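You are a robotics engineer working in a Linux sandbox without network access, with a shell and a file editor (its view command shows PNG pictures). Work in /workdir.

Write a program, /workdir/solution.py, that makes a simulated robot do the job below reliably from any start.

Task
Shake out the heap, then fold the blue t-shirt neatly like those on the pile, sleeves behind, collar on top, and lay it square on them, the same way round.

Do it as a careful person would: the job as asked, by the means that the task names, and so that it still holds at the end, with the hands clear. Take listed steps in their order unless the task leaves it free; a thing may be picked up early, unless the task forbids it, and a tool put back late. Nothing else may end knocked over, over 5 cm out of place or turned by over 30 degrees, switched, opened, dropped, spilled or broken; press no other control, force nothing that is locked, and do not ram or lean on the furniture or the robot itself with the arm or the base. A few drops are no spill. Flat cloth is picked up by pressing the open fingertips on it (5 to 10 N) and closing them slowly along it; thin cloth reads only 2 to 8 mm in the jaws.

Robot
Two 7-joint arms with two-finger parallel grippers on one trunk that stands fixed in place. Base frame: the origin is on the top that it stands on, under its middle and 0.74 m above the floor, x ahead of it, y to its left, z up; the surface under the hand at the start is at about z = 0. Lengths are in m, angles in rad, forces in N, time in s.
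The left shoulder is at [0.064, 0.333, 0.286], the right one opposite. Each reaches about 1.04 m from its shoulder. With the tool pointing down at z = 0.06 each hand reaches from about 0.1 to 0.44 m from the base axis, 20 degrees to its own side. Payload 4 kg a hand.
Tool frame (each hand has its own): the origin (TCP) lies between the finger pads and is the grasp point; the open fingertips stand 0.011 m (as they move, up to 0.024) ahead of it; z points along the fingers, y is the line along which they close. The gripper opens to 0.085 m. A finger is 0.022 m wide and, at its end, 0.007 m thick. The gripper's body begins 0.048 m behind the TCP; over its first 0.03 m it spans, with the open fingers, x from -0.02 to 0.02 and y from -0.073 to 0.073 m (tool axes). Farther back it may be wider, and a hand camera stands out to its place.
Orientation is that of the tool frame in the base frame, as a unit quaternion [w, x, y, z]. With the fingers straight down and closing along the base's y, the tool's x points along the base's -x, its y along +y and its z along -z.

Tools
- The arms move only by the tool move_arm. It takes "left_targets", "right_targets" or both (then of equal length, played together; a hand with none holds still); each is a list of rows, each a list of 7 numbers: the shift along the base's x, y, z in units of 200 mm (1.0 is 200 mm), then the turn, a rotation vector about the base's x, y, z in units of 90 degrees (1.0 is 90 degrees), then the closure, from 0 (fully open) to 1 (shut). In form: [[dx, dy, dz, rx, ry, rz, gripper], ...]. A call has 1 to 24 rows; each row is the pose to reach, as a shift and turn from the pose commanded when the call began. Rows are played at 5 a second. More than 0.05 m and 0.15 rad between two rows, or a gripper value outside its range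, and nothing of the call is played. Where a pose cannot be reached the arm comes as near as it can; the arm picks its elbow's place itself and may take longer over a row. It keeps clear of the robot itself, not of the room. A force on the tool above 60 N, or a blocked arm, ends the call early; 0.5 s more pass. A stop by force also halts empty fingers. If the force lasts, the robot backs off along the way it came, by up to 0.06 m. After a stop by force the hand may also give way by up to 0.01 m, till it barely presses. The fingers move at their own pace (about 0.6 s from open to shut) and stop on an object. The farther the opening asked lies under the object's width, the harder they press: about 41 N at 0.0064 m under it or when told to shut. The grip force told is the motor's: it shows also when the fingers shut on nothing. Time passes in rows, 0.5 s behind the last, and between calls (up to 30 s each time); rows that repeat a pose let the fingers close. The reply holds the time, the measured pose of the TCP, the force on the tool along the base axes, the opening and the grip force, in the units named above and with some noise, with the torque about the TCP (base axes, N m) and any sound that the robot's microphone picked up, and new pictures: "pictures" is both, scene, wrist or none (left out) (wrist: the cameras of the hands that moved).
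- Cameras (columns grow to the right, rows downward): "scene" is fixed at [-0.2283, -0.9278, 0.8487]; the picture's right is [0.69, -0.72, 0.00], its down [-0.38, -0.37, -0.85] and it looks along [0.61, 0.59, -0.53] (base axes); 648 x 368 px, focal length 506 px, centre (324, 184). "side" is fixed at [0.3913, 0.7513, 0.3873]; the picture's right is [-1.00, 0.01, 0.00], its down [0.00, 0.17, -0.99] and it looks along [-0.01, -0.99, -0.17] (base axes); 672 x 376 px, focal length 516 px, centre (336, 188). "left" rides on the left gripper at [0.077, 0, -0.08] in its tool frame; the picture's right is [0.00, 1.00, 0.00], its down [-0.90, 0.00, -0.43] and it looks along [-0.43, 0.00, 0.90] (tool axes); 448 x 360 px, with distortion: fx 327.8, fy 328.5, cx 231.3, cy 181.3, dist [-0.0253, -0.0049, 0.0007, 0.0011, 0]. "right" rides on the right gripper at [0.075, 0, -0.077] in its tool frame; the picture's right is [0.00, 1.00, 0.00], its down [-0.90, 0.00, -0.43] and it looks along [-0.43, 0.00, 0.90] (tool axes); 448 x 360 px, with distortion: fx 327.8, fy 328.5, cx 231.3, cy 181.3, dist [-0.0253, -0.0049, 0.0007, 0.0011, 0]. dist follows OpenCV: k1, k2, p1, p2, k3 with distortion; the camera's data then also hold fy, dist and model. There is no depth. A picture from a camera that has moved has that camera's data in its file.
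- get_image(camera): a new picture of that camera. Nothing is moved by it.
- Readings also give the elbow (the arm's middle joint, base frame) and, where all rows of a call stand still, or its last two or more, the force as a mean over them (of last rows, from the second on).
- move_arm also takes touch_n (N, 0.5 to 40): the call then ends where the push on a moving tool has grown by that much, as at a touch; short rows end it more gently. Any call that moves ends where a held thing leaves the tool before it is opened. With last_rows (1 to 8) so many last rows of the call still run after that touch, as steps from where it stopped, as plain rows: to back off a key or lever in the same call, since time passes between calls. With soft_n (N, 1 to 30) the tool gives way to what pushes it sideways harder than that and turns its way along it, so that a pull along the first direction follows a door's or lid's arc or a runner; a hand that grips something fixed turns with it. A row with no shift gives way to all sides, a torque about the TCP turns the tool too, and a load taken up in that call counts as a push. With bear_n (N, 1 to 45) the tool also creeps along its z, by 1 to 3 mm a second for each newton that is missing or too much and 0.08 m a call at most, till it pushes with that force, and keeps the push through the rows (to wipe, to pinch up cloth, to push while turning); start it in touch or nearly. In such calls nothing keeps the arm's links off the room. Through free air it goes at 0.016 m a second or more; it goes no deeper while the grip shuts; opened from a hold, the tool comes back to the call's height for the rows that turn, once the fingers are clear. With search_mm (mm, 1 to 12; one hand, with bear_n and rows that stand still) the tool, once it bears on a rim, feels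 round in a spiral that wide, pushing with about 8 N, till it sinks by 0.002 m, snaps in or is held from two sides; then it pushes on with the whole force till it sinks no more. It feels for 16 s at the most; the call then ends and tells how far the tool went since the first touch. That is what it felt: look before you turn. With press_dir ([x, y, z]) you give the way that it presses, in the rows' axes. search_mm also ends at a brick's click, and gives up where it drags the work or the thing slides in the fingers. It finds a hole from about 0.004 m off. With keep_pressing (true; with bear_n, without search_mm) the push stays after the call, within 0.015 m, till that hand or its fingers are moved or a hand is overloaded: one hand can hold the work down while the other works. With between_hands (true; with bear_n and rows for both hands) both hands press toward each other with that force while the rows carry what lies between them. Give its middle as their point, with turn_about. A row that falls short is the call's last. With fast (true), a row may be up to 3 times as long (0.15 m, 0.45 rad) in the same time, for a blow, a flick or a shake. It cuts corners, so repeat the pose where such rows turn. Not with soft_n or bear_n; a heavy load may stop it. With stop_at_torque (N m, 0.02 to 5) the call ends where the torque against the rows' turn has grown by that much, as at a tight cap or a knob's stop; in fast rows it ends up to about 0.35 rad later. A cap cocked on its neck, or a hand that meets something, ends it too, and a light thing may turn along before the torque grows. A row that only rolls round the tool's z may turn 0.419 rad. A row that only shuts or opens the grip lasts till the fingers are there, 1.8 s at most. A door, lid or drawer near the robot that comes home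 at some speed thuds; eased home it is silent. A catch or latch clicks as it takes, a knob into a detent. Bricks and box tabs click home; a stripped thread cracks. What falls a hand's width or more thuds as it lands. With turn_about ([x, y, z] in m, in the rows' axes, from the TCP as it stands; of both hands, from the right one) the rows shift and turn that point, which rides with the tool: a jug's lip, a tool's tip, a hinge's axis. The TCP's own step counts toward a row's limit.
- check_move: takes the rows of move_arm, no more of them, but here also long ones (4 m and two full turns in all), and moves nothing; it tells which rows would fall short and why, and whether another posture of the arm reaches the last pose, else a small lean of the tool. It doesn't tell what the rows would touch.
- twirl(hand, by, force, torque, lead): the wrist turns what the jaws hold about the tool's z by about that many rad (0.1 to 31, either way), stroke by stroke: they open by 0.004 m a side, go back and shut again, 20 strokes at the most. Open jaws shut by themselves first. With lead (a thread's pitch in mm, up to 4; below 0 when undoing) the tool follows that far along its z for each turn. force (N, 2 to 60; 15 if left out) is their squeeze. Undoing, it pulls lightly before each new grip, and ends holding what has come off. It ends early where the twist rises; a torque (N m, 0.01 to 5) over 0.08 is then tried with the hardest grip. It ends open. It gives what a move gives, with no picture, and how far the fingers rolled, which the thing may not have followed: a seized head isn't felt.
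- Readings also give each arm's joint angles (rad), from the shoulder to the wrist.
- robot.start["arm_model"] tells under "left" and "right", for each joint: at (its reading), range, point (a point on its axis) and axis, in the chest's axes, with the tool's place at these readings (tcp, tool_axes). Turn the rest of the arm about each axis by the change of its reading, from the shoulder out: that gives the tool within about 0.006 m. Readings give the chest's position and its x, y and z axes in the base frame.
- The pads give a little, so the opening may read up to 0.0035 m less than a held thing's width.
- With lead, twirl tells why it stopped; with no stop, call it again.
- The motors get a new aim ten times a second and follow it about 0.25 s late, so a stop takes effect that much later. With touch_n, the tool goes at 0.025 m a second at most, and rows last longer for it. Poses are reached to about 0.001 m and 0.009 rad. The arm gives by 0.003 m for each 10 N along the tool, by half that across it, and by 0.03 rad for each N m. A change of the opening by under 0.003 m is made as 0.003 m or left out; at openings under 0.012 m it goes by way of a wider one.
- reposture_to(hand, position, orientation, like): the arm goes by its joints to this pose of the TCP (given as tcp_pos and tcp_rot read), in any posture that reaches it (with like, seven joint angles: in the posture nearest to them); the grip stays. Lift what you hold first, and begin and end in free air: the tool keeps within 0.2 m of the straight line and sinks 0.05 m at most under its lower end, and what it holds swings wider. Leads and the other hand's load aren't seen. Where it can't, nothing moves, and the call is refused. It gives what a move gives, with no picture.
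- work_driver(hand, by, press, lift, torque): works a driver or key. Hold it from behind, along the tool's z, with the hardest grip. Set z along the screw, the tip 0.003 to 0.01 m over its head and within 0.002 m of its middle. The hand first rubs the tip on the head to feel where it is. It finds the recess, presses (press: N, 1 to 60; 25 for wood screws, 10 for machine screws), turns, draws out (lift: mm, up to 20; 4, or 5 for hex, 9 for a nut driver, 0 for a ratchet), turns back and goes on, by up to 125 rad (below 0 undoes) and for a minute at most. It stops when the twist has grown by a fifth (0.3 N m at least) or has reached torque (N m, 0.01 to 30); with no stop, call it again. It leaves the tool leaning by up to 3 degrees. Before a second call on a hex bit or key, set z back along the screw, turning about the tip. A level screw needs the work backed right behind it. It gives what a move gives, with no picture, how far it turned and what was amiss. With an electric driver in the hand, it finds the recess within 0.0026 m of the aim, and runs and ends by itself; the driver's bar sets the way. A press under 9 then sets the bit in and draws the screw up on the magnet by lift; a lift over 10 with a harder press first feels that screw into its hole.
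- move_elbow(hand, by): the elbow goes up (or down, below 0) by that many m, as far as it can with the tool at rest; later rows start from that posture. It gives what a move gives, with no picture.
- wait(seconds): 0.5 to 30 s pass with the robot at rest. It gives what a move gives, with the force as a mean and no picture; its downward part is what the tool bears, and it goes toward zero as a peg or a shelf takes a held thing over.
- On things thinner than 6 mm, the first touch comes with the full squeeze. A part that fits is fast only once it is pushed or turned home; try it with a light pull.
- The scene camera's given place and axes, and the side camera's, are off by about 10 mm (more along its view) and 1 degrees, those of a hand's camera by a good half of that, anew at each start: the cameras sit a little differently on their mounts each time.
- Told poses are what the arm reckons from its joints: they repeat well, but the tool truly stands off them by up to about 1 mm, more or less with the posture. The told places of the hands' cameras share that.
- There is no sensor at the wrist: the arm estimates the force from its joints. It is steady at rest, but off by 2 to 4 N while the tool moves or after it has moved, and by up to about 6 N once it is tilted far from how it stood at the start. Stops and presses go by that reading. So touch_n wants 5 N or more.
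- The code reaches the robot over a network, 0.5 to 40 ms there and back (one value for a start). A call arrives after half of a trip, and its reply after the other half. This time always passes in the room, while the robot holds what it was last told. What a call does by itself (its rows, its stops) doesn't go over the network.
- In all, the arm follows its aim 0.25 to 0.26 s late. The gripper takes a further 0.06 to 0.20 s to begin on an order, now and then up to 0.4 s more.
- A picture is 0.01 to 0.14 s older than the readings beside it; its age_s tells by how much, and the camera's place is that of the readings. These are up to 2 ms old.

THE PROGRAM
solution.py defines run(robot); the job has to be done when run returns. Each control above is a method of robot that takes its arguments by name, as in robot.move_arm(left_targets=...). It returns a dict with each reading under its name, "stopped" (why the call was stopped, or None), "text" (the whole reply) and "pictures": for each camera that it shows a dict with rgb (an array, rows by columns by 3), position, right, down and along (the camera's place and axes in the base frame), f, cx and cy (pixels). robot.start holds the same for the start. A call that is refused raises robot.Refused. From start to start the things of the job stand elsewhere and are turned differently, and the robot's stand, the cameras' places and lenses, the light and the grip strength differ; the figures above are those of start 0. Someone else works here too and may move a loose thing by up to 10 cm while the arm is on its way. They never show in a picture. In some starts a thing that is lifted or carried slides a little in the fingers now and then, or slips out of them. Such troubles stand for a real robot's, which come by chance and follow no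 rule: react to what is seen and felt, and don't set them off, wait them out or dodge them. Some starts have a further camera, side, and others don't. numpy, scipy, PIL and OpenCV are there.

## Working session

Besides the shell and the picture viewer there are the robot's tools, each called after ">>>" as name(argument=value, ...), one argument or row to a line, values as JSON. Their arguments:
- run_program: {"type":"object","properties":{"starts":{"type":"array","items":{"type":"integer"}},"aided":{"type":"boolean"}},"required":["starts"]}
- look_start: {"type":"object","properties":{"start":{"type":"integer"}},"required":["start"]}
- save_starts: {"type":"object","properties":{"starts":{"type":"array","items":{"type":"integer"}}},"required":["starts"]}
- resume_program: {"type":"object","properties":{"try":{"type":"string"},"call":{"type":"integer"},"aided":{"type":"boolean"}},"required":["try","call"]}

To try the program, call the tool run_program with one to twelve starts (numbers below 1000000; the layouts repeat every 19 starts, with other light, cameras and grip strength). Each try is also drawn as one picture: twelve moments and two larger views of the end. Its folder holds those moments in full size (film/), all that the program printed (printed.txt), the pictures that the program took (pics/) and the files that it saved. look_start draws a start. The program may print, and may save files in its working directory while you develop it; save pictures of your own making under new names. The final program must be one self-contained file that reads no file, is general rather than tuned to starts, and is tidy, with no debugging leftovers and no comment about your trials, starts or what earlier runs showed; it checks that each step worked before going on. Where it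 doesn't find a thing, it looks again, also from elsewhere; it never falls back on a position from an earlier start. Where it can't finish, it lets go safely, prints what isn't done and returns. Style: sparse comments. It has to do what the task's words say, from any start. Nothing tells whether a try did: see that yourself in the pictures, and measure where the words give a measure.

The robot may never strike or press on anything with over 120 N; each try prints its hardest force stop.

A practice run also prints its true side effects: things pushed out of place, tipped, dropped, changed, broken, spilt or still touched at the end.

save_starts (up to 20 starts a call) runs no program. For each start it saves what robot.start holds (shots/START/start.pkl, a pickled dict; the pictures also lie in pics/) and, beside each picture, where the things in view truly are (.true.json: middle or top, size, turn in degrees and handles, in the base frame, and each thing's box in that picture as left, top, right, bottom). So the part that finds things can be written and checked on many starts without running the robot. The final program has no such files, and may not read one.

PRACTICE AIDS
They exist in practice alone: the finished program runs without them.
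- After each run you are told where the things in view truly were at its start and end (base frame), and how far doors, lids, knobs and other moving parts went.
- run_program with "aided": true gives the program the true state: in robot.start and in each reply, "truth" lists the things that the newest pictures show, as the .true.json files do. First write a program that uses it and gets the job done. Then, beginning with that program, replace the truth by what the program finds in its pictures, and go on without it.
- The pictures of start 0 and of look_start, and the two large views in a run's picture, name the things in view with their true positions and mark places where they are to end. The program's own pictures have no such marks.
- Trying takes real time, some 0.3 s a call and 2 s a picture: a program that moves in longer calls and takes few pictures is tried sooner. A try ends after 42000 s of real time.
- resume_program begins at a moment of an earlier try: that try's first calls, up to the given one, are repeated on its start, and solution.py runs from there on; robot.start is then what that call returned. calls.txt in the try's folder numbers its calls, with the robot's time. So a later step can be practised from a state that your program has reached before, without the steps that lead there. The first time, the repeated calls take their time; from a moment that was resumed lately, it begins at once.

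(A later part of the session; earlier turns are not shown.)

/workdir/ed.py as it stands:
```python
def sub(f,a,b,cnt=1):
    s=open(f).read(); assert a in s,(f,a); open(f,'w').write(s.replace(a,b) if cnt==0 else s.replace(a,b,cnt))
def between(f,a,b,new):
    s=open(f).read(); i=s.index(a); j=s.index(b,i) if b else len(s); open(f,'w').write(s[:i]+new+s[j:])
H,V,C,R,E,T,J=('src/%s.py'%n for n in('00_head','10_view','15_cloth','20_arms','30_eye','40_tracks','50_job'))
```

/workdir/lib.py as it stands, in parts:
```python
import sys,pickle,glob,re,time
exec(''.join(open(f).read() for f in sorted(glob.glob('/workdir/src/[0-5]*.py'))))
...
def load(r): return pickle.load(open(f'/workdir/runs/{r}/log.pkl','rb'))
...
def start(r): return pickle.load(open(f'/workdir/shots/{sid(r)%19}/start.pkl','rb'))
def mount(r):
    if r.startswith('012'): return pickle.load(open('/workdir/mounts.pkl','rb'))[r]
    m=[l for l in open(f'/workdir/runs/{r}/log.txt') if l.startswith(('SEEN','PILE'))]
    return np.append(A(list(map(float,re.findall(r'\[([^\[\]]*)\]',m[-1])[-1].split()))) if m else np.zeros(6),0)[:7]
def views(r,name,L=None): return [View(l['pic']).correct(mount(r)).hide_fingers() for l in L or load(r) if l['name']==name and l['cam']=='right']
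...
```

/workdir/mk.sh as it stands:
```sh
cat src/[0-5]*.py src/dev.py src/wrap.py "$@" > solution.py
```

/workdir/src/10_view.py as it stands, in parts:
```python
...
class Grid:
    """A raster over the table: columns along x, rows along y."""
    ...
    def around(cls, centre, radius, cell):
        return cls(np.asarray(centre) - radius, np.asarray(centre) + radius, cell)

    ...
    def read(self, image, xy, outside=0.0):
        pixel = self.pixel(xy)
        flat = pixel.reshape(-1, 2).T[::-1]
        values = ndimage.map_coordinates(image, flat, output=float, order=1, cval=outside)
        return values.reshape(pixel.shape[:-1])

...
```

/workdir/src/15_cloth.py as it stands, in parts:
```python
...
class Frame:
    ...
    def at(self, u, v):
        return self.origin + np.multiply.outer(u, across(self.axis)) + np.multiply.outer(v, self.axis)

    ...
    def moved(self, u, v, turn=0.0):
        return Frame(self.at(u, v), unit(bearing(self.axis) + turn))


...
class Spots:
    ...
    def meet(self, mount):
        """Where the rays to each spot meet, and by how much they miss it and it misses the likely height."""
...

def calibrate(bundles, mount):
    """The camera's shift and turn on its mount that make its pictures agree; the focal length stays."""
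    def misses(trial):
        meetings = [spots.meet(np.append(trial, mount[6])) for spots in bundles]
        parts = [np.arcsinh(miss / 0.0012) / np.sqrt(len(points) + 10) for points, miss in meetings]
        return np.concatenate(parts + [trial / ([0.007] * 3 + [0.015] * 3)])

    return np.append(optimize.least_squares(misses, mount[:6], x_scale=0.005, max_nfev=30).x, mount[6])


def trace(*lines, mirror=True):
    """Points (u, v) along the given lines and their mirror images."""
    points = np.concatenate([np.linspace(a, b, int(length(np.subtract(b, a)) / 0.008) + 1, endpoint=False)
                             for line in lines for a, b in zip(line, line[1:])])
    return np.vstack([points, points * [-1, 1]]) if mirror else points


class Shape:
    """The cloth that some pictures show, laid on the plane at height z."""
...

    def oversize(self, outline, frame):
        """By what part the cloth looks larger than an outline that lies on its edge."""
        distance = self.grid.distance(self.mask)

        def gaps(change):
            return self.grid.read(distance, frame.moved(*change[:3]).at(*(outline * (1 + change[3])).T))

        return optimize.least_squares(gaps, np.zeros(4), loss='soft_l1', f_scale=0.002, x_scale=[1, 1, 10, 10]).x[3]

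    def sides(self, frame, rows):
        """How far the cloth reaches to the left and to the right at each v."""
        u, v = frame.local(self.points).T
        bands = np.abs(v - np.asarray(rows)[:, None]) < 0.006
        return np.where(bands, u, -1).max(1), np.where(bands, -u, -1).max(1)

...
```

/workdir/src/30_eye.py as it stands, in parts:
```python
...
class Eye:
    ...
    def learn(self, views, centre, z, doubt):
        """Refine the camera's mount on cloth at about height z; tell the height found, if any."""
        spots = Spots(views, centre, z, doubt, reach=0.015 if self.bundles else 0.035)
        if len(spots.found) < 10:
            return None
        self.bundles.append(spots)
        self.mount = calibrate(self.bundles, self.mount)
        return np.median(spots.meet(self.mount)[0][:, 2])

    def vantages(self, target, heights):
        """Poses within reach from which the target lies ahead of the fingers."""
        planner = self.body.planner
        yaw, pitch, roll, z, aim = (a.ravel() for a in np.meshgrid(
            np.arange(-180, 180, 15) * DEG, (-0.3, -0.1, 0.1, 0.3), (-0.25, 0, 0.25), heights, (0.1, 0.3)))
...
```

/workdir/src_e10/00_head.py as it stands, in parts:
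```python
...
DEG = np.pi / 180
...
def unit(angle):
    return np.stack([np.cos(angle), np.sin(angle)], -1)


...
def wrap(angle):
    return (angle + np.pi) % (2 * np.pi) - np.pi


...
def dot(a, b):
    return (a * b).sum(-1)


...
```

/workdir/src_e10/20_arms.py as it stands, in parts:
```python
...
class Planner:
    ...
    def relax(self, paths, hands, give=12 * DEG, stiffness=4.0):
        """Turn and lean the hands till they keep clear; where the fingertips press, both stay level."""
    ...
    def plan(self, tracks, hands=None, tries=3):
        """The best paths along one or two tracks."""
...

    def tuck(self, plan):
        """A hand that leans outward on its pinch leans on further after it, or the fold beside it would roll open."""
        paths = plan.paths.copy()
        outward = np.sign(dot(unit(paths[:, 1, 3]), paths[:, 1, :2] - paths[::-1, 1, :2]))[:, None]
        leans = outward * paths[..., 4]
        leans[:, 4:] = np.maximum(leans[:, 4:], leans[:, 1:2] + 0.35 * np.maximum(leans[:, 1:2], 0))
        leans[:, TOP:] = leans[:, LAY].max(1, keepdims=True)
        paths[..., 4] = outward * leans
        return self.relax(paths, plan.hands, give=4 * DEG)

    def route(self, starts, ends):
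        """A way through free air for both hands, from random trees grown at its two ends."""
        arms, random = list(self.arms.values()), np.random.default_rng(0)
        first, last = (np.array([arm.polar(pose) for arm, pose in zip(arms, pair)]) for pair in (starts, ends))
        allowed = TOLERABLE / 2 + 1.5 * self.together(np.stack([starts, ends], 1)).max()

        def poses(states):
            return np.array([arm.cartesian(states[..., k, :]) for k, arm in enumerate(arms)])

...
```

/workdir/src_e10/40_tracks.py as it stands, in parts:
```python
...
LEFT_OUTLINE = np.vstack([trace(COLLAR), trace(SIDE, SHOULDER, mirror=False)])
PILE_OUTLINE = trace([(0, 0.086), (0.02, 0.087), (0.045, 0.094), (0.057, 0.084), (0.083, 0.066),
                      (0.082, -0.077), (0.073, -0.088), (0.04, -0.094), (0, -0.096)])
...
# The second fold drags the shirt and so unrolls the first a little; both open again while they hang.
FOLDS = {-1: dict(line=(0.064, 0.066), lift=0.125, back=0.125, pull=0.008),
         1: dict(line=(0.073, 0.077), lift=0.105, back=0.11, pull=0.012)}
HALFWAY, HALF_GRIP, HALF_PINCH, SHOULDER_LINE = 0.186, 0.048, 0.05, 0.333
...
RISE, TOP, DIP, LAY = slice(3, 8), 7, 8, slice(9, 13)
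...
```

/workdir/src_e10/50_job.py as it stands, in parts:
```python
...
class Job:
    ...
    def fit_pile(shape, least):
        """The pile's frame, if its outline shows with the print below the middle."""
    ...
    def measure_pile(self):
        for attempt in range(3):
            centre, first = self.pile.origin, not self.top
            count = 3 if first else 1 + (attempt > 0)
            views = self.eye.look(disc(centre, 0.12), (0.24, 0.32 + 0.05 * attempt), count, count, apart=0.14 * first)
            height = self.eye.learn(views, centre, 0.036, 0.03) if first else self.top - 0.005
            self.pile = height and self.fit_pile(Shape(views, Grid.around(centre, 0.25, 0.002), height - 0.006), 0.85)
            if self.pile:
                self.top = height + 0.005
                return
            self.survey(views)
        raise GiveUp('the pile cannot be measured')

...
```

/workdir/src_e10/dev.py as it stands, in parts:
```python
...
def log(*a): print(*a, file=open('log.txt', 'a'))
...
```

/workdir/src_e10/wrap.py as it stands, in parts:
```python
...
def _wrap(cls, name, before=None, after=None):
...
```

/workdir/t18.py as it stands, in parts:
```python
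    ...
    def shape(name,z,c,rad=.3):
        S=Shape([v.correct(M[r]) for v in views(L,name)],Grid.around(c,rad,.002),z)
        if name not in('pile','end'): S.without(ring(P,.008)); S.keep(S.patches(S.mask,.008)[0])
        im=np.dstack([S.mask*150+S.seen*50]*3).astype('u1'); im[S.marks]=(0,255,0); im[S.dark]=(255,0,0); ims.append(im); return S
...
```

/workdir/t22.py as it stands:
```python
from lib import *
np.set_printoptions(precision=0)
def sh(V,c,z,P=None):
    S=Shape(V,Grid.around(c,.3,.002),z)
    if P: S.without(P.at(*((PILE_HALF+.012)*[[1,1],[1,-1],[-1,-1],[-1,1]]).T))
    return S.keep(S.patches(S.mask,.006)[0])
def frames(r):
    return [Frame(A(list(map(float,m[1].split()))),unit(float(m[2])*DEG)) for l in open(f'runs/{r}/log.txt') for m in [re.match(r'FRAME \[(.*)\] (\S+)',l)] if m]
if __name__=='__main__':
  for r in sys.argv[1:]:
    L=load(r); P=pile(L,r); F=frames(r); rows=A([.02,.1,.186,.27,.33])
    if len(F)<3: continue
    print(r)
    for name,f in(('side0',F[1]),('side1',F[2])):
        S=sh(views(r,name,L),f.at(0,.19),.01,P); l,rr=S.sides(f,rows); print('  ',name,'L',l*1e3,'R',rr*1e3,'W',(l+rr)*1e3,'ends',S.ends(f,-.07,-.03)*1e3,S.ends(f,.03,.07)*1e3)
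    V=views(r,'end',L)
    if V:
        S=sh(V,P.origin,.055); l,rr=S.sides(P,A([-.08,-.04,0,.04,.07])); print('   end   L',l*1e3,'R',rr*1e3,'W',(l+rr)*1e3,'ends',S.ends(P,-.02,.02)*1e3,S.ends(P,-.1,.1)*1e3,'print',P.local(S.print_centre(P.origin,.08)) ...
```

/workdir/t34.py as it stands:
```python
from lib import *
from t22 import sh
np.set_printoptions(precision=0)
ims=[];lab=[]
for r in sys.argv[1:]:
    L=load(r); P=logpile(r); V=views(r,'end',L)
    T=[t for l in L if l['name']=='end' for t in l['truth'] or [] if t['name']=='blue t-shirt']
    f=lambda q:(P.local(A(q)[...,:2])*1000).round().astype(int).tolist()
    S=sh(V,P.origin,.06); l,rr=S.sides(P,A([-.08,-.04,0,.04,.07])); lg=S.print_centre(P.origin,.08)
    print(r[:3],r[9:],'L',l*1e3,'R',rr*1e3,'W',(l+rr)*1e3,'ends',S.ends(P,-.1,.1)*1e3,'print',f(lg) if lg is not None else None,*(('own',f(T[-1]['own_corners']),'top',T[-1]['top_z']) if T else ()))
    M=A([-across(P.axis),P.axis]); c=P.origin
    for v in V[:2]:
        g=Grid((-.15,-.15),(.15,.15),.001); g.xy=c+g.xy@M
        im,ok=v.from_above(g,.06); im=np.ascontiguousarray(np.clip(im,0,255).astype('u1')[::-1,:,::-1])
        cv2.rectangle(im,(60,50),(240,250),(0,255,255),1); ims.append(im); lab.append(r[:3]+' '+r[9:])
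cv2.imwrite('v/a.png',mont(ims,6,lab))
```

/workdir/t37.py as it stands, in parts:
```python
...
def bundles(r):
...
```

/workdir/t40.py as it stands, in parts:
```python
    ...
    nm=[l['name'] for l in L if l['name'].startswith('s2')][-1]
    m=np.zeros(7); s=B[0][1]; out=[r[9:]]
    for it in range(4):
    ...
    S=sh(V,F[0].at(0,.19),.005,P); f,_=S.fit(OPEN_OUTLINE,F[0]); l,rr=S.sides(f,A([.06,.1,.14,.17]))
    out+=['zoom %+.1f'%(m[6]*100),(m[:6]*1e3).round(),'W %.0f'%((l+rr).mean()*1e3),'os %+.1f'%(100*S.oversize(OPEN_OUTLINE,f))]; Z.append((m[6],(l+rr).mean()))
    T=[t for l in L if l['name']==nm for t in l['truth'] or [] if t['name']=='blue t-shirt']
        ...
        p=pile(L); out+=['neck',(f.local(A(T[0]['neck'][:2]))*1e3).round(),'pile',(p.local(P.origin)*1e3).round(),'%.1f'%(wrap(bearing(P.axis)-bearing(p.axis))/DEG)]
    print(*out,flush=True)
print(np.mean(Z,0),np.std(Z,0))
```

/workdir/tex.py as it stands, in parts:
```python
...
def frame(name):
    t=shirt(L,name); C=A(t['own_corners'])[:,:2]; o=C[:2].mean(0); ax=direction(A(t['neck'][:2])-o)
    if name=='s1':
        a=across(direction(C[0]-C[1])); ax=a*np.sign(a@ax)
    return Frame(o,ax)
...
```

```bash
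cd /workdir; cp src_e10/10_view.py src_e10/15_cloth.py src_e10/30_eye.py src/; sed -i 's/,0)\[:7\]/,0)[:6]/' lib.py; sed -i 's/np.zeros(7)/np.zeros(6)/g' t37.py; rm /tmp/bund_*; cat > e12.py <<'E'
from ed import *
between(C,"def calibrate(","def trace(",'''def calibrate(bundles, mount):
    """The camera's shift and turn on its mount that make its pictures agree; its place along its view stays."""
    def misses(trial):
        meetings = [spots.meet(np.insert(trial, 2, mount[2])) for spots in bundles]
        parts = [np.arcsinh(miss / 0.0012) / np.sqrt(len(points) + 10) for points, miss in meetings]
        return np.concatenate(parts + [trial / ([0.007] * 2 + [0.015] * 3)])

    return np.insert(optimize.least_squares(misses, np.delete(mount, 2), x_scale=0.005, max_nfev=30).x, 2, mount[2])


''')
sub(C,'''    def sides(self, frame, rows):''','''    def oversize(self, outline, frame):
        """By what part the cloth looks larger than an outline that lies on its edge."""
        distance = self.grid.distance(self.mask)

        def gaps(change):
            return self.grid.read(distance, frame.moved(*change[:3]).at(*(outline * (1 + change[3])).T))

        return optimize.least_squares(gaps, np.zeros(4), loss='soft_l1', f_scale=0.002, x_scale=[1, 1, 10, 10]).x[3]

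    def sides(self, frame, rows):''')
E
python3 e12.py
sed -i 's/m=np.zeros(7)/m=np.zeros(6)/; s/m\[6\]+=o/m[2]+=o*(s.views[0].position[2]-h)/; s/'"'zoom %+.1f'%(m\[6\]\*100),"'//; s/Z.append((m\[6\],/Z.append((m[2]*1e3,/' t40.py; echo 'np.set_printoptions(precision=1); print(np.mean(Z,0),np.std(Z,0),np.corrcoef(A(Z).T))' >> t40.py
python3 t40.py $(ls runs | grep -E '^01[45]') 2>&1 | cut -c1-230
```

```text
570 h35.4 o+3.0 h34.2 o-0.3 h34.3 o+0.1 h34.2 o-0.0 [ 4. -1. 11. -1. -4. -1.] W 288 os -0.9
571 h37.7 o+1.0 h37.4 o+0.0 h37.3 o+0.0 h37.3 o-0.0 [ 4. -2.  4. -0. -5. -0.] W 289 os -0.4
572 h36.4 o+2.9 h35.4 o-0.1 h35.4 o+0.2 h35.3 o-0.2 [-6. -0. 11.  2.  5.  0.] W 288 os -1.0
573 h35.5 o+3.0 h34.0 o+0.1 h34.0 o+0.1 h33.9 o-0.1 [ 1.  0. 12. -1.  0. -0.] W 288 os -1.1
574 h33.2 o+0.2 h33.1 o+0.1 h33.1 o-0.1 h33.1 o+0.0 [-2. -3.  1.  3. -9. -1.] W 288 os -0.9
577 h36.4 o-0.1 h36.4 o-0.0 h36.4 o-0.0 h36.4 o-0.0 [-1. -3. -0.  6. -3. -1.] W 282 os -2.6
579 h36.5 o+1.3 h35.9 o-0.0 h35.9 o+0.0 h35.9 o+0.0 [ 3. -1.  5. -1. -0. -0.] W 289 os -0.3
582 h35.1 o+0.9 h34.9 o-0.0 h34.9 o-0.0 h34.9 o+0.0 [  1.   4.   3.  -3. -12.  -1.] W 288 os -1.2
585 h36.0 o-0.5 h36.2 o+0.0 h36.2 o-0.0 h36.2 o+0.0 [ 4. -1. -2.  4. -8. -1.] W 291 os +0.2
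586 h39.3 o+1.4 h39.2 o+0.0 h39.2 o-0.0 h39.2 o+0.0 [-4.  3.  6. 12. -4. -1.] W 289 os -0.4
587 h42.5 o+0.1 h42.4 o+0.0 h42.4 o+0.0 h42.4 o-0.0 [-1. -4.  0.  4. -8. -1.] W 292 os +0.3
588 h37.9 o-0.8 h38.1 o+0.1 h38.0 o-0.0 h38.0 o+0.0 [-1. -5. -3. -5. -0. -0.] W 288 os -0.7
589 h39.2 o-2.7 h40.5 o+0.1 h40.5 o+0.0 h40.4 o+0.1 [ -3.  -1. -10. -10.   3.   0.] W 291 os +0.2 neck [  1. 375.] pile [-1. -1.] -0.8
590 h40.7 o-1.0 h40.9 o-0.0 h40.9 o-0.0 h40.9 o-0.0 [-5. -3. -4. -2. -8. -1.] W 291 os -0.1 neck [ -6. 376.] pile [ 1. -1.] 0.2
592 h34.3 o-1.2 h34.8 o+0.0 h34.8 o+0.0 h34.8 o-0.0 [-1.  1. -4.  6. -4. -1.] W 286 os -1.6 neck [ -2. 377.] pile [-1. -0.] -0.5
593 h38.4 o+3.6 h36.6 o+0.1 h36.6 o-0.0 h36.6 o+0.0 [-2. -4. 15. -4.  2.  0.] W 288 os -0.9 neck [  1. 376.] pile [-2.  0.] -0.3
596 h38.1 o+5.1 h35.5 o+0.1 h35.4 o-0.2 h35.6 o-0.1 [ 3. -1. 20. -9.  2.  0.] W 290 os -0.3 neck [  0. 378.] pile [ 0. -0.] -0.5
597 h35.3 o+2.7 h33.9 o+0.1 h33.8 o+0.0 h33.8 o-0.0 [-2.  1. 11. 16.  2. -0.] W 290 os -0.4 neck [  1. 376.] pile [-2. -1.] 0.1
598 h36.0 o-1.1 h36.3 o+0.1 h36.3 o+0.1 h36.2 o-0.1 [ 1. -2. -4.  3. -9. -1.] W 286 os -1.0 neck [ -1. 378.] pile [-0. -1.] -0.8
601 h35.5 o+2.1 h35.0 o-0.1 h35.0 o+0.0 h35.0 o-0.0 [-2. -0.  8. -5. -2. -0.] W 288 os -1.1 neck [  1. 378.] pile [-2.  1.] -0.9
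604 h37.5 o-0.1 h37.6 o-0.1 h37.6 o+0.0 h37.6 o-0.0 [-2.  4. -1. -1. -3. -1.] W 288 os -0.6 neck [ -2. 375.] pile [-3. -0.] 0.0
605 h39.6 o-0.5 h39.8 o-0.0 h39.8 o-0.0 h39.8 o+0.0 [ 1. -0. -2.  5. -1. -0.] W 290 os -0.4 neck [ -1. 373.] pile [-2.  3.] -0.9
606 h35.1 o-0.4 h35.1 o+0.1 h35.1 o-0.1 h35.1 o+0.1 [ 4. -1. -1. 11. -3. -0.] W 285 os -1.5 neck [ -2. 379.] pile [0. 0.] -0.6
607 h37.9 o+4.2 h35.4 o+0.6 h35.2 o-0.1 h35.2 o+0.1 [-2. -2. 19.  1. -1. -0.] W 286 os -1.5 neck [  1. 376.] pile [-2. -1.] -1.3
[4. 0.] [8. 0.]
[3.9 0.3] [7.7 0. ] [[ 1.  -0.1]
 [-0.1  1. ]]
```

```bash
cd /workdir; cat > e13.py <<'E'
from ed import *
between(T,"PILE_OUTLINE = ","PILE_HALF","""PILE_OUTLINE = trace([(0, 0.087), (0.02, 0.088), (0.0455, 0.095), (0.0575, 0.085), (0.084, 0.0665),
                      (0.083, -0.078), (0.0735, -0.089), (0.04, -0.095), (0, -0.097)])
""")
sub(E,'''        self.bundles.append(spots)
        self.mount = calibrate(self.bundles, self.mount)
        return np.median(spots.meet(self.mount)[0][:, 2])
''','''        self.bundles.append(spots)
        return self.adjust()

    def adjust(self, ahead=0.0):
        """Refine the mount, with the camera so much farther along its view; tell the newest spots' height."""
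        self.mount = calibrate(self.bundles, self.mount + ahead * np.eye(6)[2])
        return np.median(self.bundles[-1].meet(self.mount)[0][:, 2])
''')
sub(J,'''            self.pile = height and self.fit_pile(Shape(views, Grid.around(centre, 0.25, 0.002), height - 0.006), 0.85)
            if self.pile:
                self.top = height + 0.005
''','''            shape = height and Shape(views, Grid.around(centre, 0.25, 0.002), height - 0.006)
            self.pile = shape and self.fit_pile(shape, 0.85)
            if self.pile:
                if first:
                    away = views[0].position[2] - height
                    self.top = self.eye.adjust(away * shape.oversize(PILE_OUTLINE, self.pile)) + 0.005
''')
sub('lib.py',"def mount(r):\n","def mount(r):\n    if r[:3] in('014','015') and os.path.exists('/workdir/mounts2.pkl'): return pickle.load(open('/workdir/mounts2.pkl','rb')).get(r,np.zeros(6))\n    if '016'<=r[:3]<='021': return mount('015'+r[3:])\n")
sub('lib.py',"import sys,","import os,sys,")
sub('t40.py',"    print(*out,flush=True)","    print(*out,flush=True); MM[r]=m")
sub('t40.py',"Z=[]","Z=[];MM={}")
open('t40.py','a').write("pickle.dump(MM,open('mounts2.pkl','wb'))\n")
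E
python3 e13.py; python3 t40.py $(ls runs | grep -E '^01[45]') 2>&1 | cut -c1-230 | tail -16; python3 t34.py $(ls runs | grep -E '^015') 2>&1 | cut -c1-150;  python3 t22.py $(ls runs | grep -E '^015') 2>&1 | grep -v 'end  '| cut -c1-200
```

```text
588 h37.9 o-1.8 h38.5 o-0.1 h38.5 o-0.0 h38.5 o-0.1 [-1. -4. -8. -4. -0. -0.] W 291 os -0.1
589 h39.2 o-3.7 h40.9 o+0.1 h40.9 o+0.1 h40.8 o-0.1 [ -3.  -1. -14. -10.   3.   0.] W 293 os +0.8 neck [  1. 373.] pile [-1. -1.] -0.2
590 h40.7 o-2.1 h41.2 o+0.2 h41.2 o-0.0 h41.2 o+0.1 [-5. -3. -8. -2. -8. -1.] W 293 os +0.7 neck [ -5. 374.] pile [ 1. -1.] -0.4
592 h34.3 o-2.2 h35.3 o-0.1 h35.4 o+0.0 h35.4 o+0.0 [-1.  1. -9.  6. -4. -1.] W 289 os -0.5 neck [ -4. 376.] pile [-0. -0.] -0.8
593 h38.4 o+2.5 h37.1 o+0.2 h37.0 o+0.1 h37.0 o-0.0 [-2. -4. 11. -4.  2.  0.] W 290 os -0.1 neck [  0. 375.] pile [-2.  0.] -0.4
596 h38.1 o+4.0 h36.1 o-0.1 h36.1 o+0.3 h36.0 o+0.0 [ 3. -1. 17. -9.  2.  0.] W 292 os +0.2 neck [  0. 377.] pile [ 0. -0.] -0.3
597 h35.3 o+1.6 h34.4 o+0.1 h34.4 o+0.0 h34.4 o+0.0 [-2.  2.  7. 16.  2. -0.] W 293 os +0.4 neck [ -0. 375.] pile [-1. -2.] 0.3
598 h36.0 o-2.2 h36.5 o-0.0 h36.5 o+0.0 h36.5 o+0.0 [ 1. -1. -8.  3. -9. -1.] W 289 os -0.3 neck [ -2. 377.] pile [-1. -1.] -0.8
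601 h35.5 o+1.0 h35.2 o+0.0 h35.2 o-0.1 h35.3 o+0.1 [-2. -0.  4. -5. -2. -0.] W 290 os -0.3 neck [  2. 377.] pile [-2.  1.] -1.0
604 h37.5 o-1.1 h38.1 o+0.0 h38.1 o+0.1 h38.0 o-0.0 [-2.  5. -4. -1. -3. -1.] W 289 os +0.1 neck [ -3. 374.] pile [-3. -1.] -0.6
605 h39.6 o-1.6 h40.2 o+0.1 h40.2 o-0.0 h40.2 o+0.0 [ 1.  0. -6.  5. -1. -0.] W 292 os +0.6 neck [ -2. 372.] pile [-2.  3.] -0.8
606 h35.1 o-1.5 h35.2 o+0.1 h35.2 o-0.0 h35.2 o-0.0 [ 4. -1. -5. 11. -3. -0.] W 288 os -0.8 neck [ -3. 378.] pile [-0.  0.] -0.3
607 h37.9 o+3.1 h36.1 o+0.4 h35.9 o+0.2 h35.8 o+0.1 [-2. -1. 14.  1. -1. -0.] W 288 os -0.9 neck [  2. 375.] pile [-2. -1.] -1.4
[-0.  0.] [8. 0.]
[-0.2  0.3] [7.8 0. ] [[ 1.  -0.1]
 [-0.1  1. ]]
015 589 L [ 80.  91. 104. 103.  87.] R [76. 79. 80. 81. 77.] W [156. 170. 184. 184. 165.] ends [-103.   99.] print [7, -5] own [[105, 49], [-41, 47], 
015 590 L [75. 75. 80. 86. 86.] R [79. 82. 87. 91. 91.] W [155. 158. 167. 177. 177.] ends [-99.  99.] print [-7, -7] own [[26, 67], [-34, 71], [7, 27]
015 592 L [78. 79. 86. 93. 92.] R [77. 84. 91. 99. 97.] W [155. 163. 177. 193. 189.] ends [-101.   91.] print [1, -12] own [[20, 68], [-51, 60], [-17,
015 593 L [78. 80. 88. 95. 94.] R [81. 83. 85. 87. 87.] W [159. 163. 173. 182. 180.] ends [-101.   87.] print [-2, -14] own [[48, 63], [-33, 73], [7, 
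015 596 L [ 81.  85.  94. 101.  96.] R [77. 83. 89. 94. 93.] W [159. 168. 183. 195. 190.] ends [-100.   89.] print [-1, -18] own [[84, 74], [-57, 67],
015 597 L [77. 79. 85. 92. 96.] R [78. 79. 82. 84. 82.] W [154. 158. 167. 176. 178.] ends [-101.   91.] print [6, -15] own [[52, 70], [-51, 58], [-21,
015 598 L [80. 76. 81. 85. 89.] R [80. 86. 91. 94. 96.] W [160. 161. 171. 180. 185.] ends [-97.  93.] print [-3, -9] own [[49, 75], [-45, 46], [-25, 2
015 601 L [77. 78. 85. 89. 87.] R [76. 79. 82. 87. 83.] W [152. 157. 167. 177. 170.] ends [-96.  97.] print [-1, -6] own [[60, 69], [-48, 58], [-1, 24
015 604 L [ 81.  88.  98. 106. 107.] R [77. 80. 84. 86. 84.] W [158. 168. 181. 192. 190.] ends [-101.  100.] print [0, -4] own [[58, 67], [-32, 45], [
015 605 L [73. 76. 79. 82. 80.] R [77. 82. 86. 92. 91.] W [150. 157. 166. 174. 171.] ends [-95.  95.] print [-6, -6] own [[38, 70], [-50, 72], [4, 30]
015 606 L [78. 81. 88. 93. 91.] R [77. 81. 85. 85. 80.] W [154. 161. 173. 178. 171.] ends [-98.  98.] print [3, -3] own [[46, 64], [-44, 49], [-9, 39]
015 607 L [ 81.  90. 100. 111. 101.] R [76. 79. 87. 92. 85.] W [157. 169. 187. 203. 185.] ends [-103.   91.] print [4, -20] own [[97, 77], [-57, 80], 
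015_start589
   side0 L [148. 147. 148. 197. 175.] R [63. 64. 64. 65. 66.] W [211. 211. 212. 262. 240.] ends [  4. 385.] [  6. 384.]
   side1 L [70. 69. 71. 74. 77.] R [67. 71. 75. 77. 77.] W [136. 141. 146. 151. 155.] ends [  7. 386.] [  7. 388.]
015_start590
   side0 L [146. 146. 146. 204. 165.] R [56. 57. 58. 59. 57.] W [201. 202. 204. 262. 222.] ends [ -1. 382.] [  8. 381.]
   side1 L [72. 73. 74. 76. 77.] R [65. 65. 64. 67. 67.] W [137. 138. 139. 142. 144.] ends [  3. 381.] [  2. 383.]
015_start592
   side0 L [147. 148. 147. 205. 165.] R [58. 60. 62. 63. 65.] W [205. 207. 209. 268. 230.] ends [  2. 383.] [ 10. 383.]
   side1 L [68. 70. 71. 74. 76.] R [72. 73. 74. 78. 80.] W [140. 143. 146. 152. 156.] ends [  2. 382.] [  4. 383.]
015_start593
   side0 L [141. 142. 144. 187. 154.] R [65. 67. 68. 69. 69.] W [207. 209. 212. 256. 223.] ends [ -5. 377.] [ -1. 375.]
   side1 L [74. 75. 76. 78. 78.] R [80. 78. 76. 79. 79.] W [154. 153. 153. 157. 157.] ends [ -1. 379.] [ -4. 377.]
015_start596
   side0 L [142. 142. 144. 189. 159.] R [66. 66. 65. 67. 65.] W [207. 207. 209. 256. 224.] ends [ -3. 372.] [ -4. 373.]
   side1 L [76. 78. 78. 78. 76.] R [73. 75. 75. 77. 71.] W [150. 152. 153. 154. 147.] ends [  1. 375.] [ -9. 374.]
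015_start597
   side0 L [142. 143. 144. 196. 167.] R [68. 66. 65. 64. 61.] W [210. 209. 209. 260. 228.] ends [  0. 380.] [  7. 376.]
   side1 L [73. 73. 73. 75. 76.] R [71. 72. 73. 76. 75.] W [144. 145. 146. 151. 151.] ends [ -0. 377.] [ -1. 379.]
015_start598
   side0 L [147. 146. 147. 207. 171.] R [60. 61. 61. 62. 61.] W [206. 207. 208. 269. 232.] ends [  2. 383.] [  7. 382.]
   side1 L [72. 77. 75. 76. 76.] R [79. 75. 74. 75. 74.] W [151. 151. 149. 151. 150.] ends [  6. 384.] [ -0. 381.]
015_start601
   side0 L [143. 143. 145. 204. 159.] R [64. 65. 66. 64. 62.] W [207. 208. 211. 268. 221.] ends [  6. 379.] [ 10. 376.]
   side1 L [74. 75. 75. 75. 75.] R [75. 76. 78. 76. 74.] W [149. 151. 153. 151. 149.] ends [  6. 382.] [  5. 379.]
015_start604
   side0 L [141. 145. 146. 187. 169.] R [62. 63. 62. 64. 60.] W [202. 208. 208. 251. 228.] ends [  3. 383.] [  7. 383.]
   side1 L [77. 78. 78. 76. 82.] R [71. 72. 72. 74. 72.] W [148. 150. 150. 150. 154.] ends [  4. 382.] [  3. 384.]
015_start605
   side0 L [145. 145. 147. 199. 167.] R [61. 64. 64. 62. 61.] W [207. 210. 211. 262. 228.] ends [ -6. 382.] [  2. 383.]
   side1 L [75. 75. 74. 74. 76.] R [68. 71. 69. 72. 73.] W [143. 146. 143. 146. 149.] ends [ -1. 383.] [ -0. 386.]
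015_start606
   side0 L [148. 146. 146. 192. 166.] R [60. 62. 64. 65. 66.] W [208. 208. 209. 257. 232.] ends [  5. 384.] [ 10. 381.]
   side1 L [69. 71. 72. 72. 72.] R [74. 78. 78. 79. 78.] W [143. 148. 150. 151. 150.] ends [  9. 384.] [  8. 385.]
015_start607
   side0 L [142. 141. 143. 198. 162.] R [64. 62. 63. 63. 62.] W [206. 203. 205. 261. 224.] ends [  2. 376.] [ -1. 374.]
   side1 L [71. 76. 76. 76. 77.] R [76. 72. 72. 73. 71.] W [147. 148. 148. 150. 148.] ends [  5. 375.] [ -5. 374.]
```

View /workdir/v/a.png

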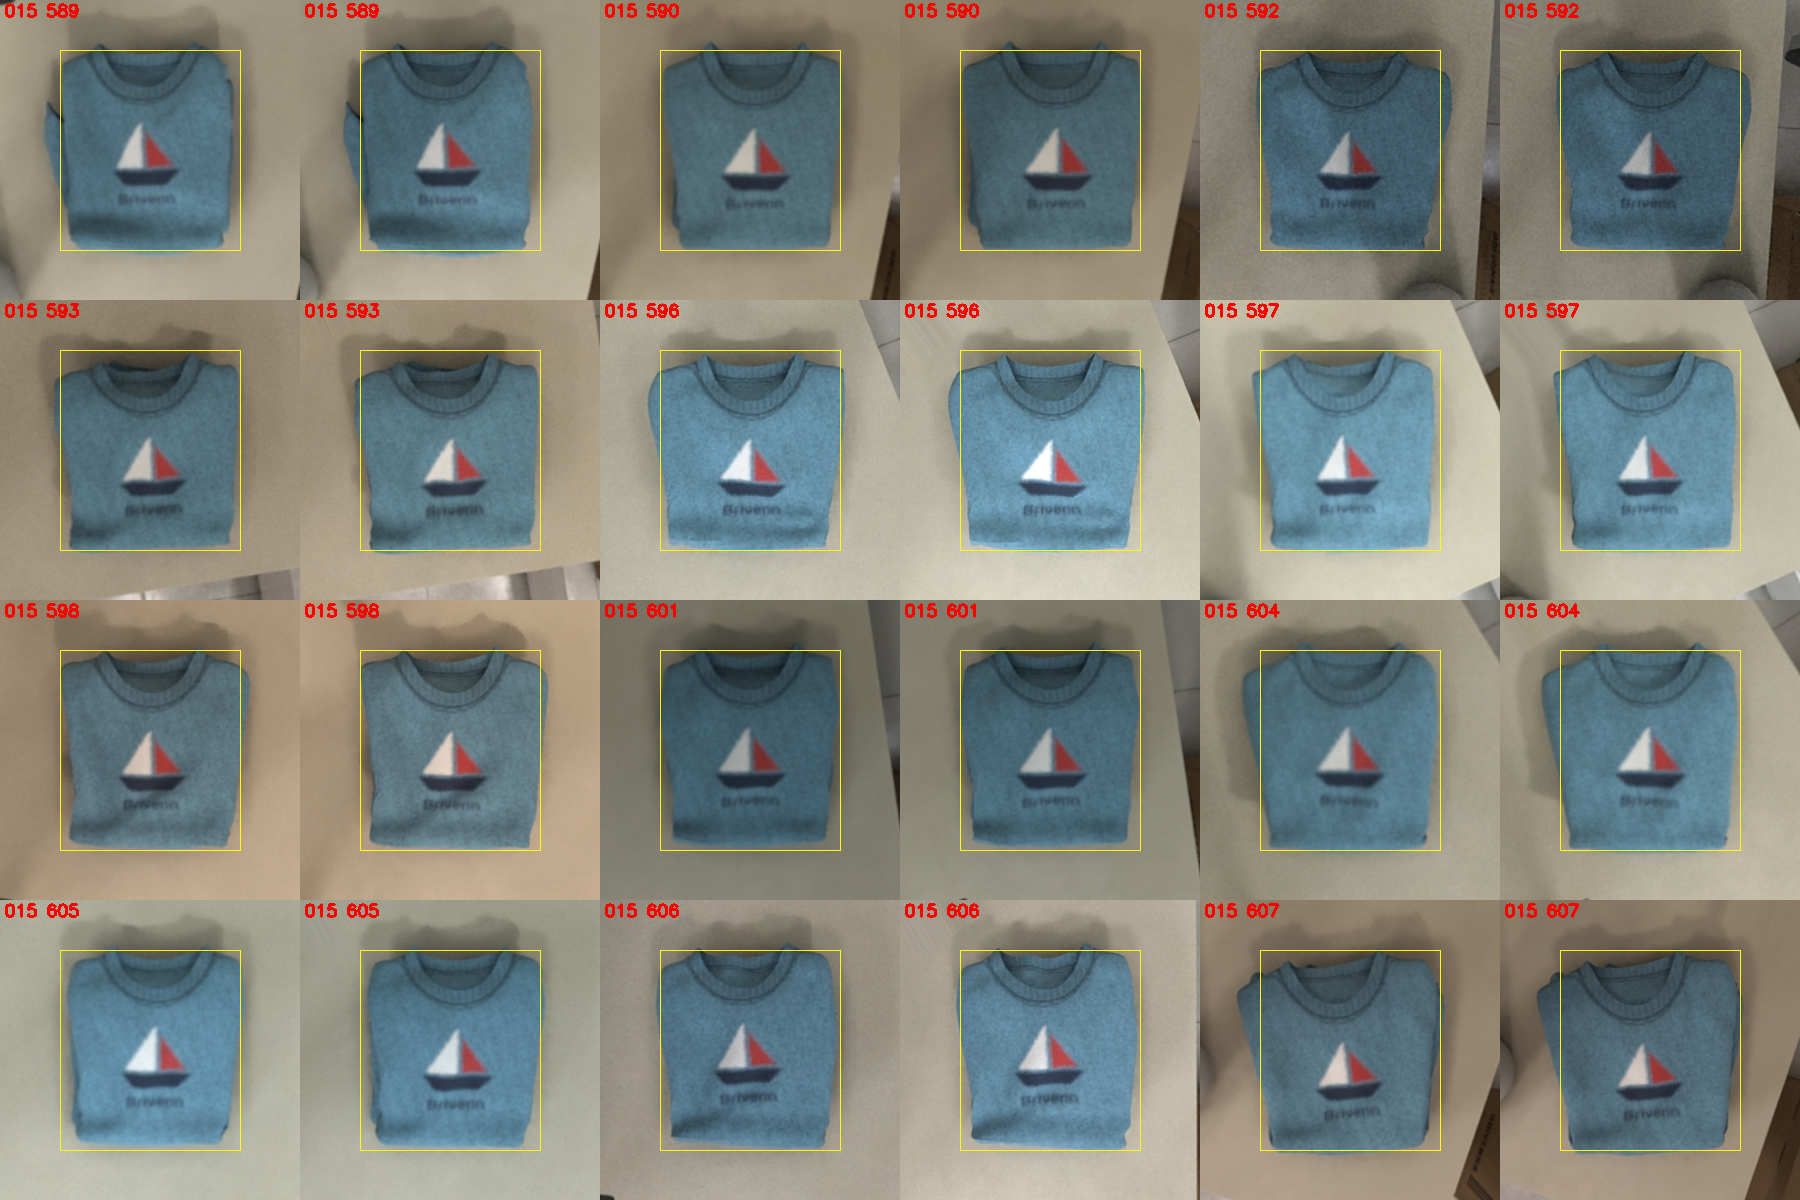

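```bash
cd /workdir; cat > e14.py <<'E'
from ed import *
between(R,"    def tuck(","    def route(",'''    def tuck(self, plan, least=8 * DEG):
        """After the pinch both hands lean farther outward by the same angle; that rolls the cloth's sides in."""
        paths = plan.paths.copy()
        outward = np.sign(dot(unit(paths[:, 1, 3]), paths[:, 1, :2] - paths[::-1, 1, :2]))[:, None]
        rolls = outward * (paths[..., 4] - paths[:, 1:2, 4])
        rolls[:, 4:] = np.maximum(rolls[:, 4:], least)
        rolls[:, TOP:] = rolls[:, LAY].max()
        paths[..., 4] = paths[:, 1:2, 4] + outward * rolls
        return self.relax(paths, plan.hands, give=4 * DEG)

''')
sub(T,"line=(0.064, 0.066)","line=(0.066, 0.066)")
sub(T,"line=(0.073, 0.077)","line=(0.076, 0.076)")
open('src/wrap.py','a').write('''
def _leans(p):
    o = np.sign(dot(unit(p.paths[:, 1, 3]), p.paths[:, 1, :2] - p.paths[::-1, 1, :2]))[:, None]
    return np.round((o * p.paths[..., 4])[:, [1, 4, 7, 9, 12]] / DEG).astype(int).tolist()
_wrap(Planner, 'tuck', None, lambda s, o, tok, t, p: log('TUCK', _leans(p), '->', _leans(o), 'strain %.1f -> %.1f' % (p.strain, o.strain)))
''')
E
python3 e14.py; sh dry.sh | cut -c1-150; for k in $(seq 0 18); do echo $k $(grep -h PLACES /tmp/dry/$k/log.txt | cut -c15-100) $(grep -h TUCK /tmp/dry/$k/log.txt); done
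```

```text
0 0 sim 163 s cpu 12 {'gap': (0.05, 102), 'rep': 9} ['0.0', '0.4', '0.0', '0.0', '0.2']
1 1 sim 143 s cpu 7 {'rep': 6, 'gap': (0.013, 79), 'lwall': (0.107, 39)} ['0.9', '2.7', '0.0', '0.0', '0.0']
2 2 sim 144 s cpu 7 {'rep': 6, 'gap': (0.018, 96)} ['0.4', '0.5', '0.0', '0.0', '0.1']
3 3 sim 155 s cpu 10 {'rep': 5, 'gap': (0.022, 61)} ['0.0', '0.1', '0.0', '0.1', '0.2']
4 4 sim 162 s cpu 10 {'rep': 7, 'gap': (0.017, 101), 'lwall': (0.109, 31)} ['0.0', '0.3', '0.0', '0.0', '0.1']
5 5 sim 145 s cpu 7 {'rep': 7, 'gap': (0.017, 97), 'lwall': (0.105, 41)} ['0.4', '0.4', '0.0', '0.0', '0.0']
Starting anew: the hands cannot follow the way that the cloth must go.
Starting anew: the hands cannot follow the way that the cloth must go.
Starting anew: the hands cannot follow the way that the cloth must go.
Starting anew: the hands cannot follow the way that the cloth must go.
Starting anew: the hands cannot follow the way that the cloth must go.
Starting anew: the hands cannot follow the way that the cloth must go.
Starting anew: the hands cannot follow the way that the cloth must go.
Starting anew: the hands cannot follow the way that the cloth must go.
Starting anew: the hands cannot follow the way that the cloth must go.
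Starting anew: the hands cannot follow the way that the cloth must go.
Starting anew: the hands cannot follow the way that the cloth must go.
Starting anew: the hands cannot follow the way that the cloth must go.
Starting anew: the hands cannot follow the way that the cloth must go.
Starting anew: the hands cannot follow the way that the cloth must go.
Starting anew: the hands cannot follow the way that the cloth must go.
Starting anew: the hands cannot follow the way that the cloth must go.
Stopped: the shirt does not come to lie open.
Not done: the shirt is not shaken out, folded or stacked.
6 6 sim 207 s cpu 64 {'rep': 23, 'gap': (0.059, 10)} []
7 7 sim 160 s cpu 11 {'rep': 9, 'gap': (0.019, 24), 'lwall': (0.104, 39)} ['0.0', '0.1', '0.0', '0.8', '0.9']
8 8 sim 142 s cpu 10 {'gap': (0.025, 44), 'rep': 5, 'lwall': (0.093, 71)} ['0.0', '0.1', '0.0', '0.0', '0.1']
9 9 sim 137 s cpu 8 {'gap': (0.018, 91), 'lwall': (0.101, 17), 'rep': 3} ['0.0', '0.3', '0.0', '0.0', '0.1']
10 10 sim 143 s cpu 7 {'rep': 6, 'gap': (0.024, 90), 'lwall': (0.108, 30), 'rj4': (0.0, 44)} ['0.3', '0.5', '0.0', '0.0', '0.1']
11 11 sim 138 s cpu 8 {'gap': (0.014, 85), 'lwall': (0.108, 21), 'rep': 3} ['0.0', '0.5', '0.0', '0.0', '0.1']
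12 12 sim 162 s cpu 10 {'rep': 7, 'gap': (0.009, 52), 'lwall': (0.102, 69)} ['0.0', '0.2', '0.0', '0.0', '0.0']
13 13 sim 134 s cpu 9 {'gap': (0.047, 88), 'lwall': (0.106, 24), 'rep': 1} ['0.0', '1.0', '0.0', '0.0', '0.2']
14 14 sim 137 s cpu 8 {'gap': (0.021, 92), 'rep': 3, 'lwall': (0.108, 54)} ['0.0', '0.4', '0.0', '0.0', '0.2']
15 15 sim 162 s cpu 13 {'gap': (0.086, 48), 'rep': 7} ['0.1', '0.1', '0.0', '0.1', '0.4']
16 16 sim 141 s cpu 9 {'rep': 5, 'gap': (0.028, 87), 'lwall': (0.103, 20)} ['0.0', '0.5', '0.0', '0.0', '0.1']
17 17 sim 146 s cpu 10 {'rep': 6, 'gap': (0.016, 99), 'lwall': (0.102, 28)} ['0.0', '0.8', '0.0', '0.0', '0.2']
18 18 sim 166 s cpu 16 {'gap': (0.073, 96), 'rep': 9} ['0.0', '0.1', '0.0', '0.1', '0.7']
0 [10. 10.] [('14.5', '[ 0.183 -0.036] 30.0'), ('15.3', '[0.134 0.04 ] 15.0'), ('15.4', TUCK [[14, 20, 26, 25, 22], [35, 28, 20, 20, 19]] -> [[14, 22, 26, 25, 25], [35, 43, 46, 46, 46]] strain 0.2 -> 0.0
1 [10. 10.] [('22.3', '[ 0.356 -0.106] 120.0'), ('28.5', '[ 0.31 -0.156] 105.0'), ('43 TUCK [[17, 16, 15, 14, 13], [14, 14, 14, 13, 12]] -> [[17, 25, 25, 25, 25], [14, 21, 22, 22, 22]] strain 0.0 -> 0.0
2 [10. 10.] [('20.2', '[ 0.124 -0.196] 45.0'), ('22.0', '[ 0.386 -0.137] 120.0'), ('28. TUCK [[12, 14, 15, 15, 13], [18, 16, 13, 13, 12]] -> [[12, 20, 20, 20, 20], [18, 26, 26, 26, 26]] strain 0.1 -> 0.0
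3 [10. 10.] [('16.0', '[0.134 0.04 ] 15.0'), ('16.2', '[0.158 0.06 ] 0.0'), ('16.7', '[ TUCK [[6, 12, 13, 14, 15], [24, 18, 15, 14, 16]] -> [[6, 14, 15, 15, 15], [25, 32, 33, 33, 33]] strain 0.2 -> 0.0
4 [-15. 10.] [('14.9', '[ 0.154 -0.196] 45.0'), ('18.6', '[ 0.32 -0.283] 90.0'), ('18 TUCK [[16, 17, 25, 24, 18], [15, 13, 11, 10, 10]] -> [[16, 24, 24, 24, 24], [15, 23, 23, 23, 23]] strain 0.1 -> 0.0
5 [10. 10.] [('20.8', '[ 0.386 -0.137] 120.0'), ('22.1', '[ 0.154 -0.166] 45.0'), ('24. TUCK [[15, 15, 14, 13, 9], [15, 15, 14, 14, 13]] -> [[15, 23, 23, 23, 23], [15, 23, 23, 23, 23]] strain 0.0 -> 0.0
6 [-15. 30.] [('55.8', '[ 0.23 -0.163] 90.0')]
7 [10. 20.] [('8.8', '[ 0.134 -0.04 ] -15.0'), ('9.5', '[ 0.183 -0.024] -30.0'), ('11.7 TUCK [[37, 33, 42, 41, 31], [10, 13, 11, 12, 14]] -> [[37, 45, 45, 45, 45], [10, 18, 17, 18, 18]] strain 0.9 -> 0.1
8 [-15. 10.] [('17.3', '[0.183 0.036] -30.0'), ('18.3', '[ 0.134 -0.01 ] -15.0'), ('18 TUCK [[15, 15, 16, 16, 16], [16, 15, 13, 13, 11]] -> [[15, 23, 23, 23, 23], [16, 24, 24, 24, 24]] strain 0.1 -> 0.0
9 [10. 10.] [('15.9', '[ 0.154 -0.196] 45.0'), ('18.7', '[ 0.386 -0.137] 120.0'), ('19. TUCK [[15, 15, 16, 16, 15], [15, 15, 13, 13, 13]] -> [[16, 23, 23, 23, 23], [15, 23, 23, 23, 23]] strain 0.1 -> 0.0
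10 [10. 10.] [('18.5', '[ 0.124 -0.196] 45.0'), ('20.6', '[ 0.386 -0.137] 120.0'), ('25. TUCK [[14, 15, 16, 16, 15], [17, 15, 13, 13, 13]] -> [[14, 22, 22, 22, 22], [17, 25, 25, 25, 25]] strain 0.1 -> 0.0
11 [-15. 10.] [('10.7', '[ 0.124 -0.196] 45.0'), ('15.3', '[ 0.386 -0.137] 120.0'), ('1 TUCK [[12, 14, 14, 14, 11], [18, 16, 14, 14, 11]] -> [[12, 20, 20, 20, 20], [18, 26, 26, 26, 26]] strain 0.1 -> 0.0
12 [10. 20.] [('11.7', '[ 0.386 -0.137] 120.0'), ('11.9', '[ 0.35 -0.343] 90.0'), ('11. TUCK [[30, 31, 39, 38, 37], [18, 15, 8, 9, 10]] -> [[30, 38, 39, 38, 38], [18, 25, 25, 25, 25]] strain 0.0 -> 0.0
13 [10. 10.] [('17.2', '[ 0.194 -0.227] 60.0'), ('17.4', '[ 0.154 -0.196] 45.0'), ('18.3 TUCK [[16, 16, 19, 18, 14], [15, 14, 11, 12, 12]] -> [[16, 24, 24, 24, 24], [15, 23, 23, 23, 23]] strain 0.2 -> 0.0
14 [10. 10.] [('10.8', '[ 0.154 -0.196] 45.0'), ('15.7', '[ 0.164 -0.197] 60.0'), ('16.9 TUCK [[15, 15, 16, 16, 12], [15, 15, 13, 12, 11]] -> [[16, 23, 23, 23, 23], [15, 23, 23, 23, 23]] strain 0.2 -> 0.0
15 [10. 30.] [('9.2', '[ 0.134 -0.01 ] -15.0'), ('9.4', '[0.158 0.03 ] 0.0'), ('10.2', ' TUCK [[31, 37, 60, 59, 37], [10, 10, 10, 10, 10]] -> [[31, 39, 59, 59, 59], [10, 18, 38, 38, 38]] strain 0.4 -> 0.0
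16 [-15. 10.] [('13.2', '[ 0.184 -0.226] 45.0'), ('18.3', '[ 0.24 -0.246] 75.0'), ('18 TUCK [[15, 16, 19, 18, 14], [15, 14, 11, 11, 10]] -> [[16, 23, 23, 23, 23], [15, 23, 23, 23, 23]] strain 0.1 -> 0.0
17 [10. 10.] [('17.0', '[ 0.154 -0.196] 45.0'), ('21.1', '[ 0.164 -0.227] 60.0'), ('22.3 TUCK [[15, 16, 16, 16, 15], [15, 15, 13, 13, 14]] -> [[16, 23, 23, 23, 23], [15, 23, 23, 23, 23]] strain 0.2 -> 0.0
18 [-15. 10.] [('20.5', '[0.183 0.036] -30.0'), ('21.1', '[ 0.158 -0.06 ] 0.0'), ('21.2 TUCK [[34, 28, 24, 23, 21], [14, 19, 21, 21, 13]] -> [[34, 42, 42, 42, 42], [14, 22, 22, 22, 22]] strain 0.7 -> 0.0
```

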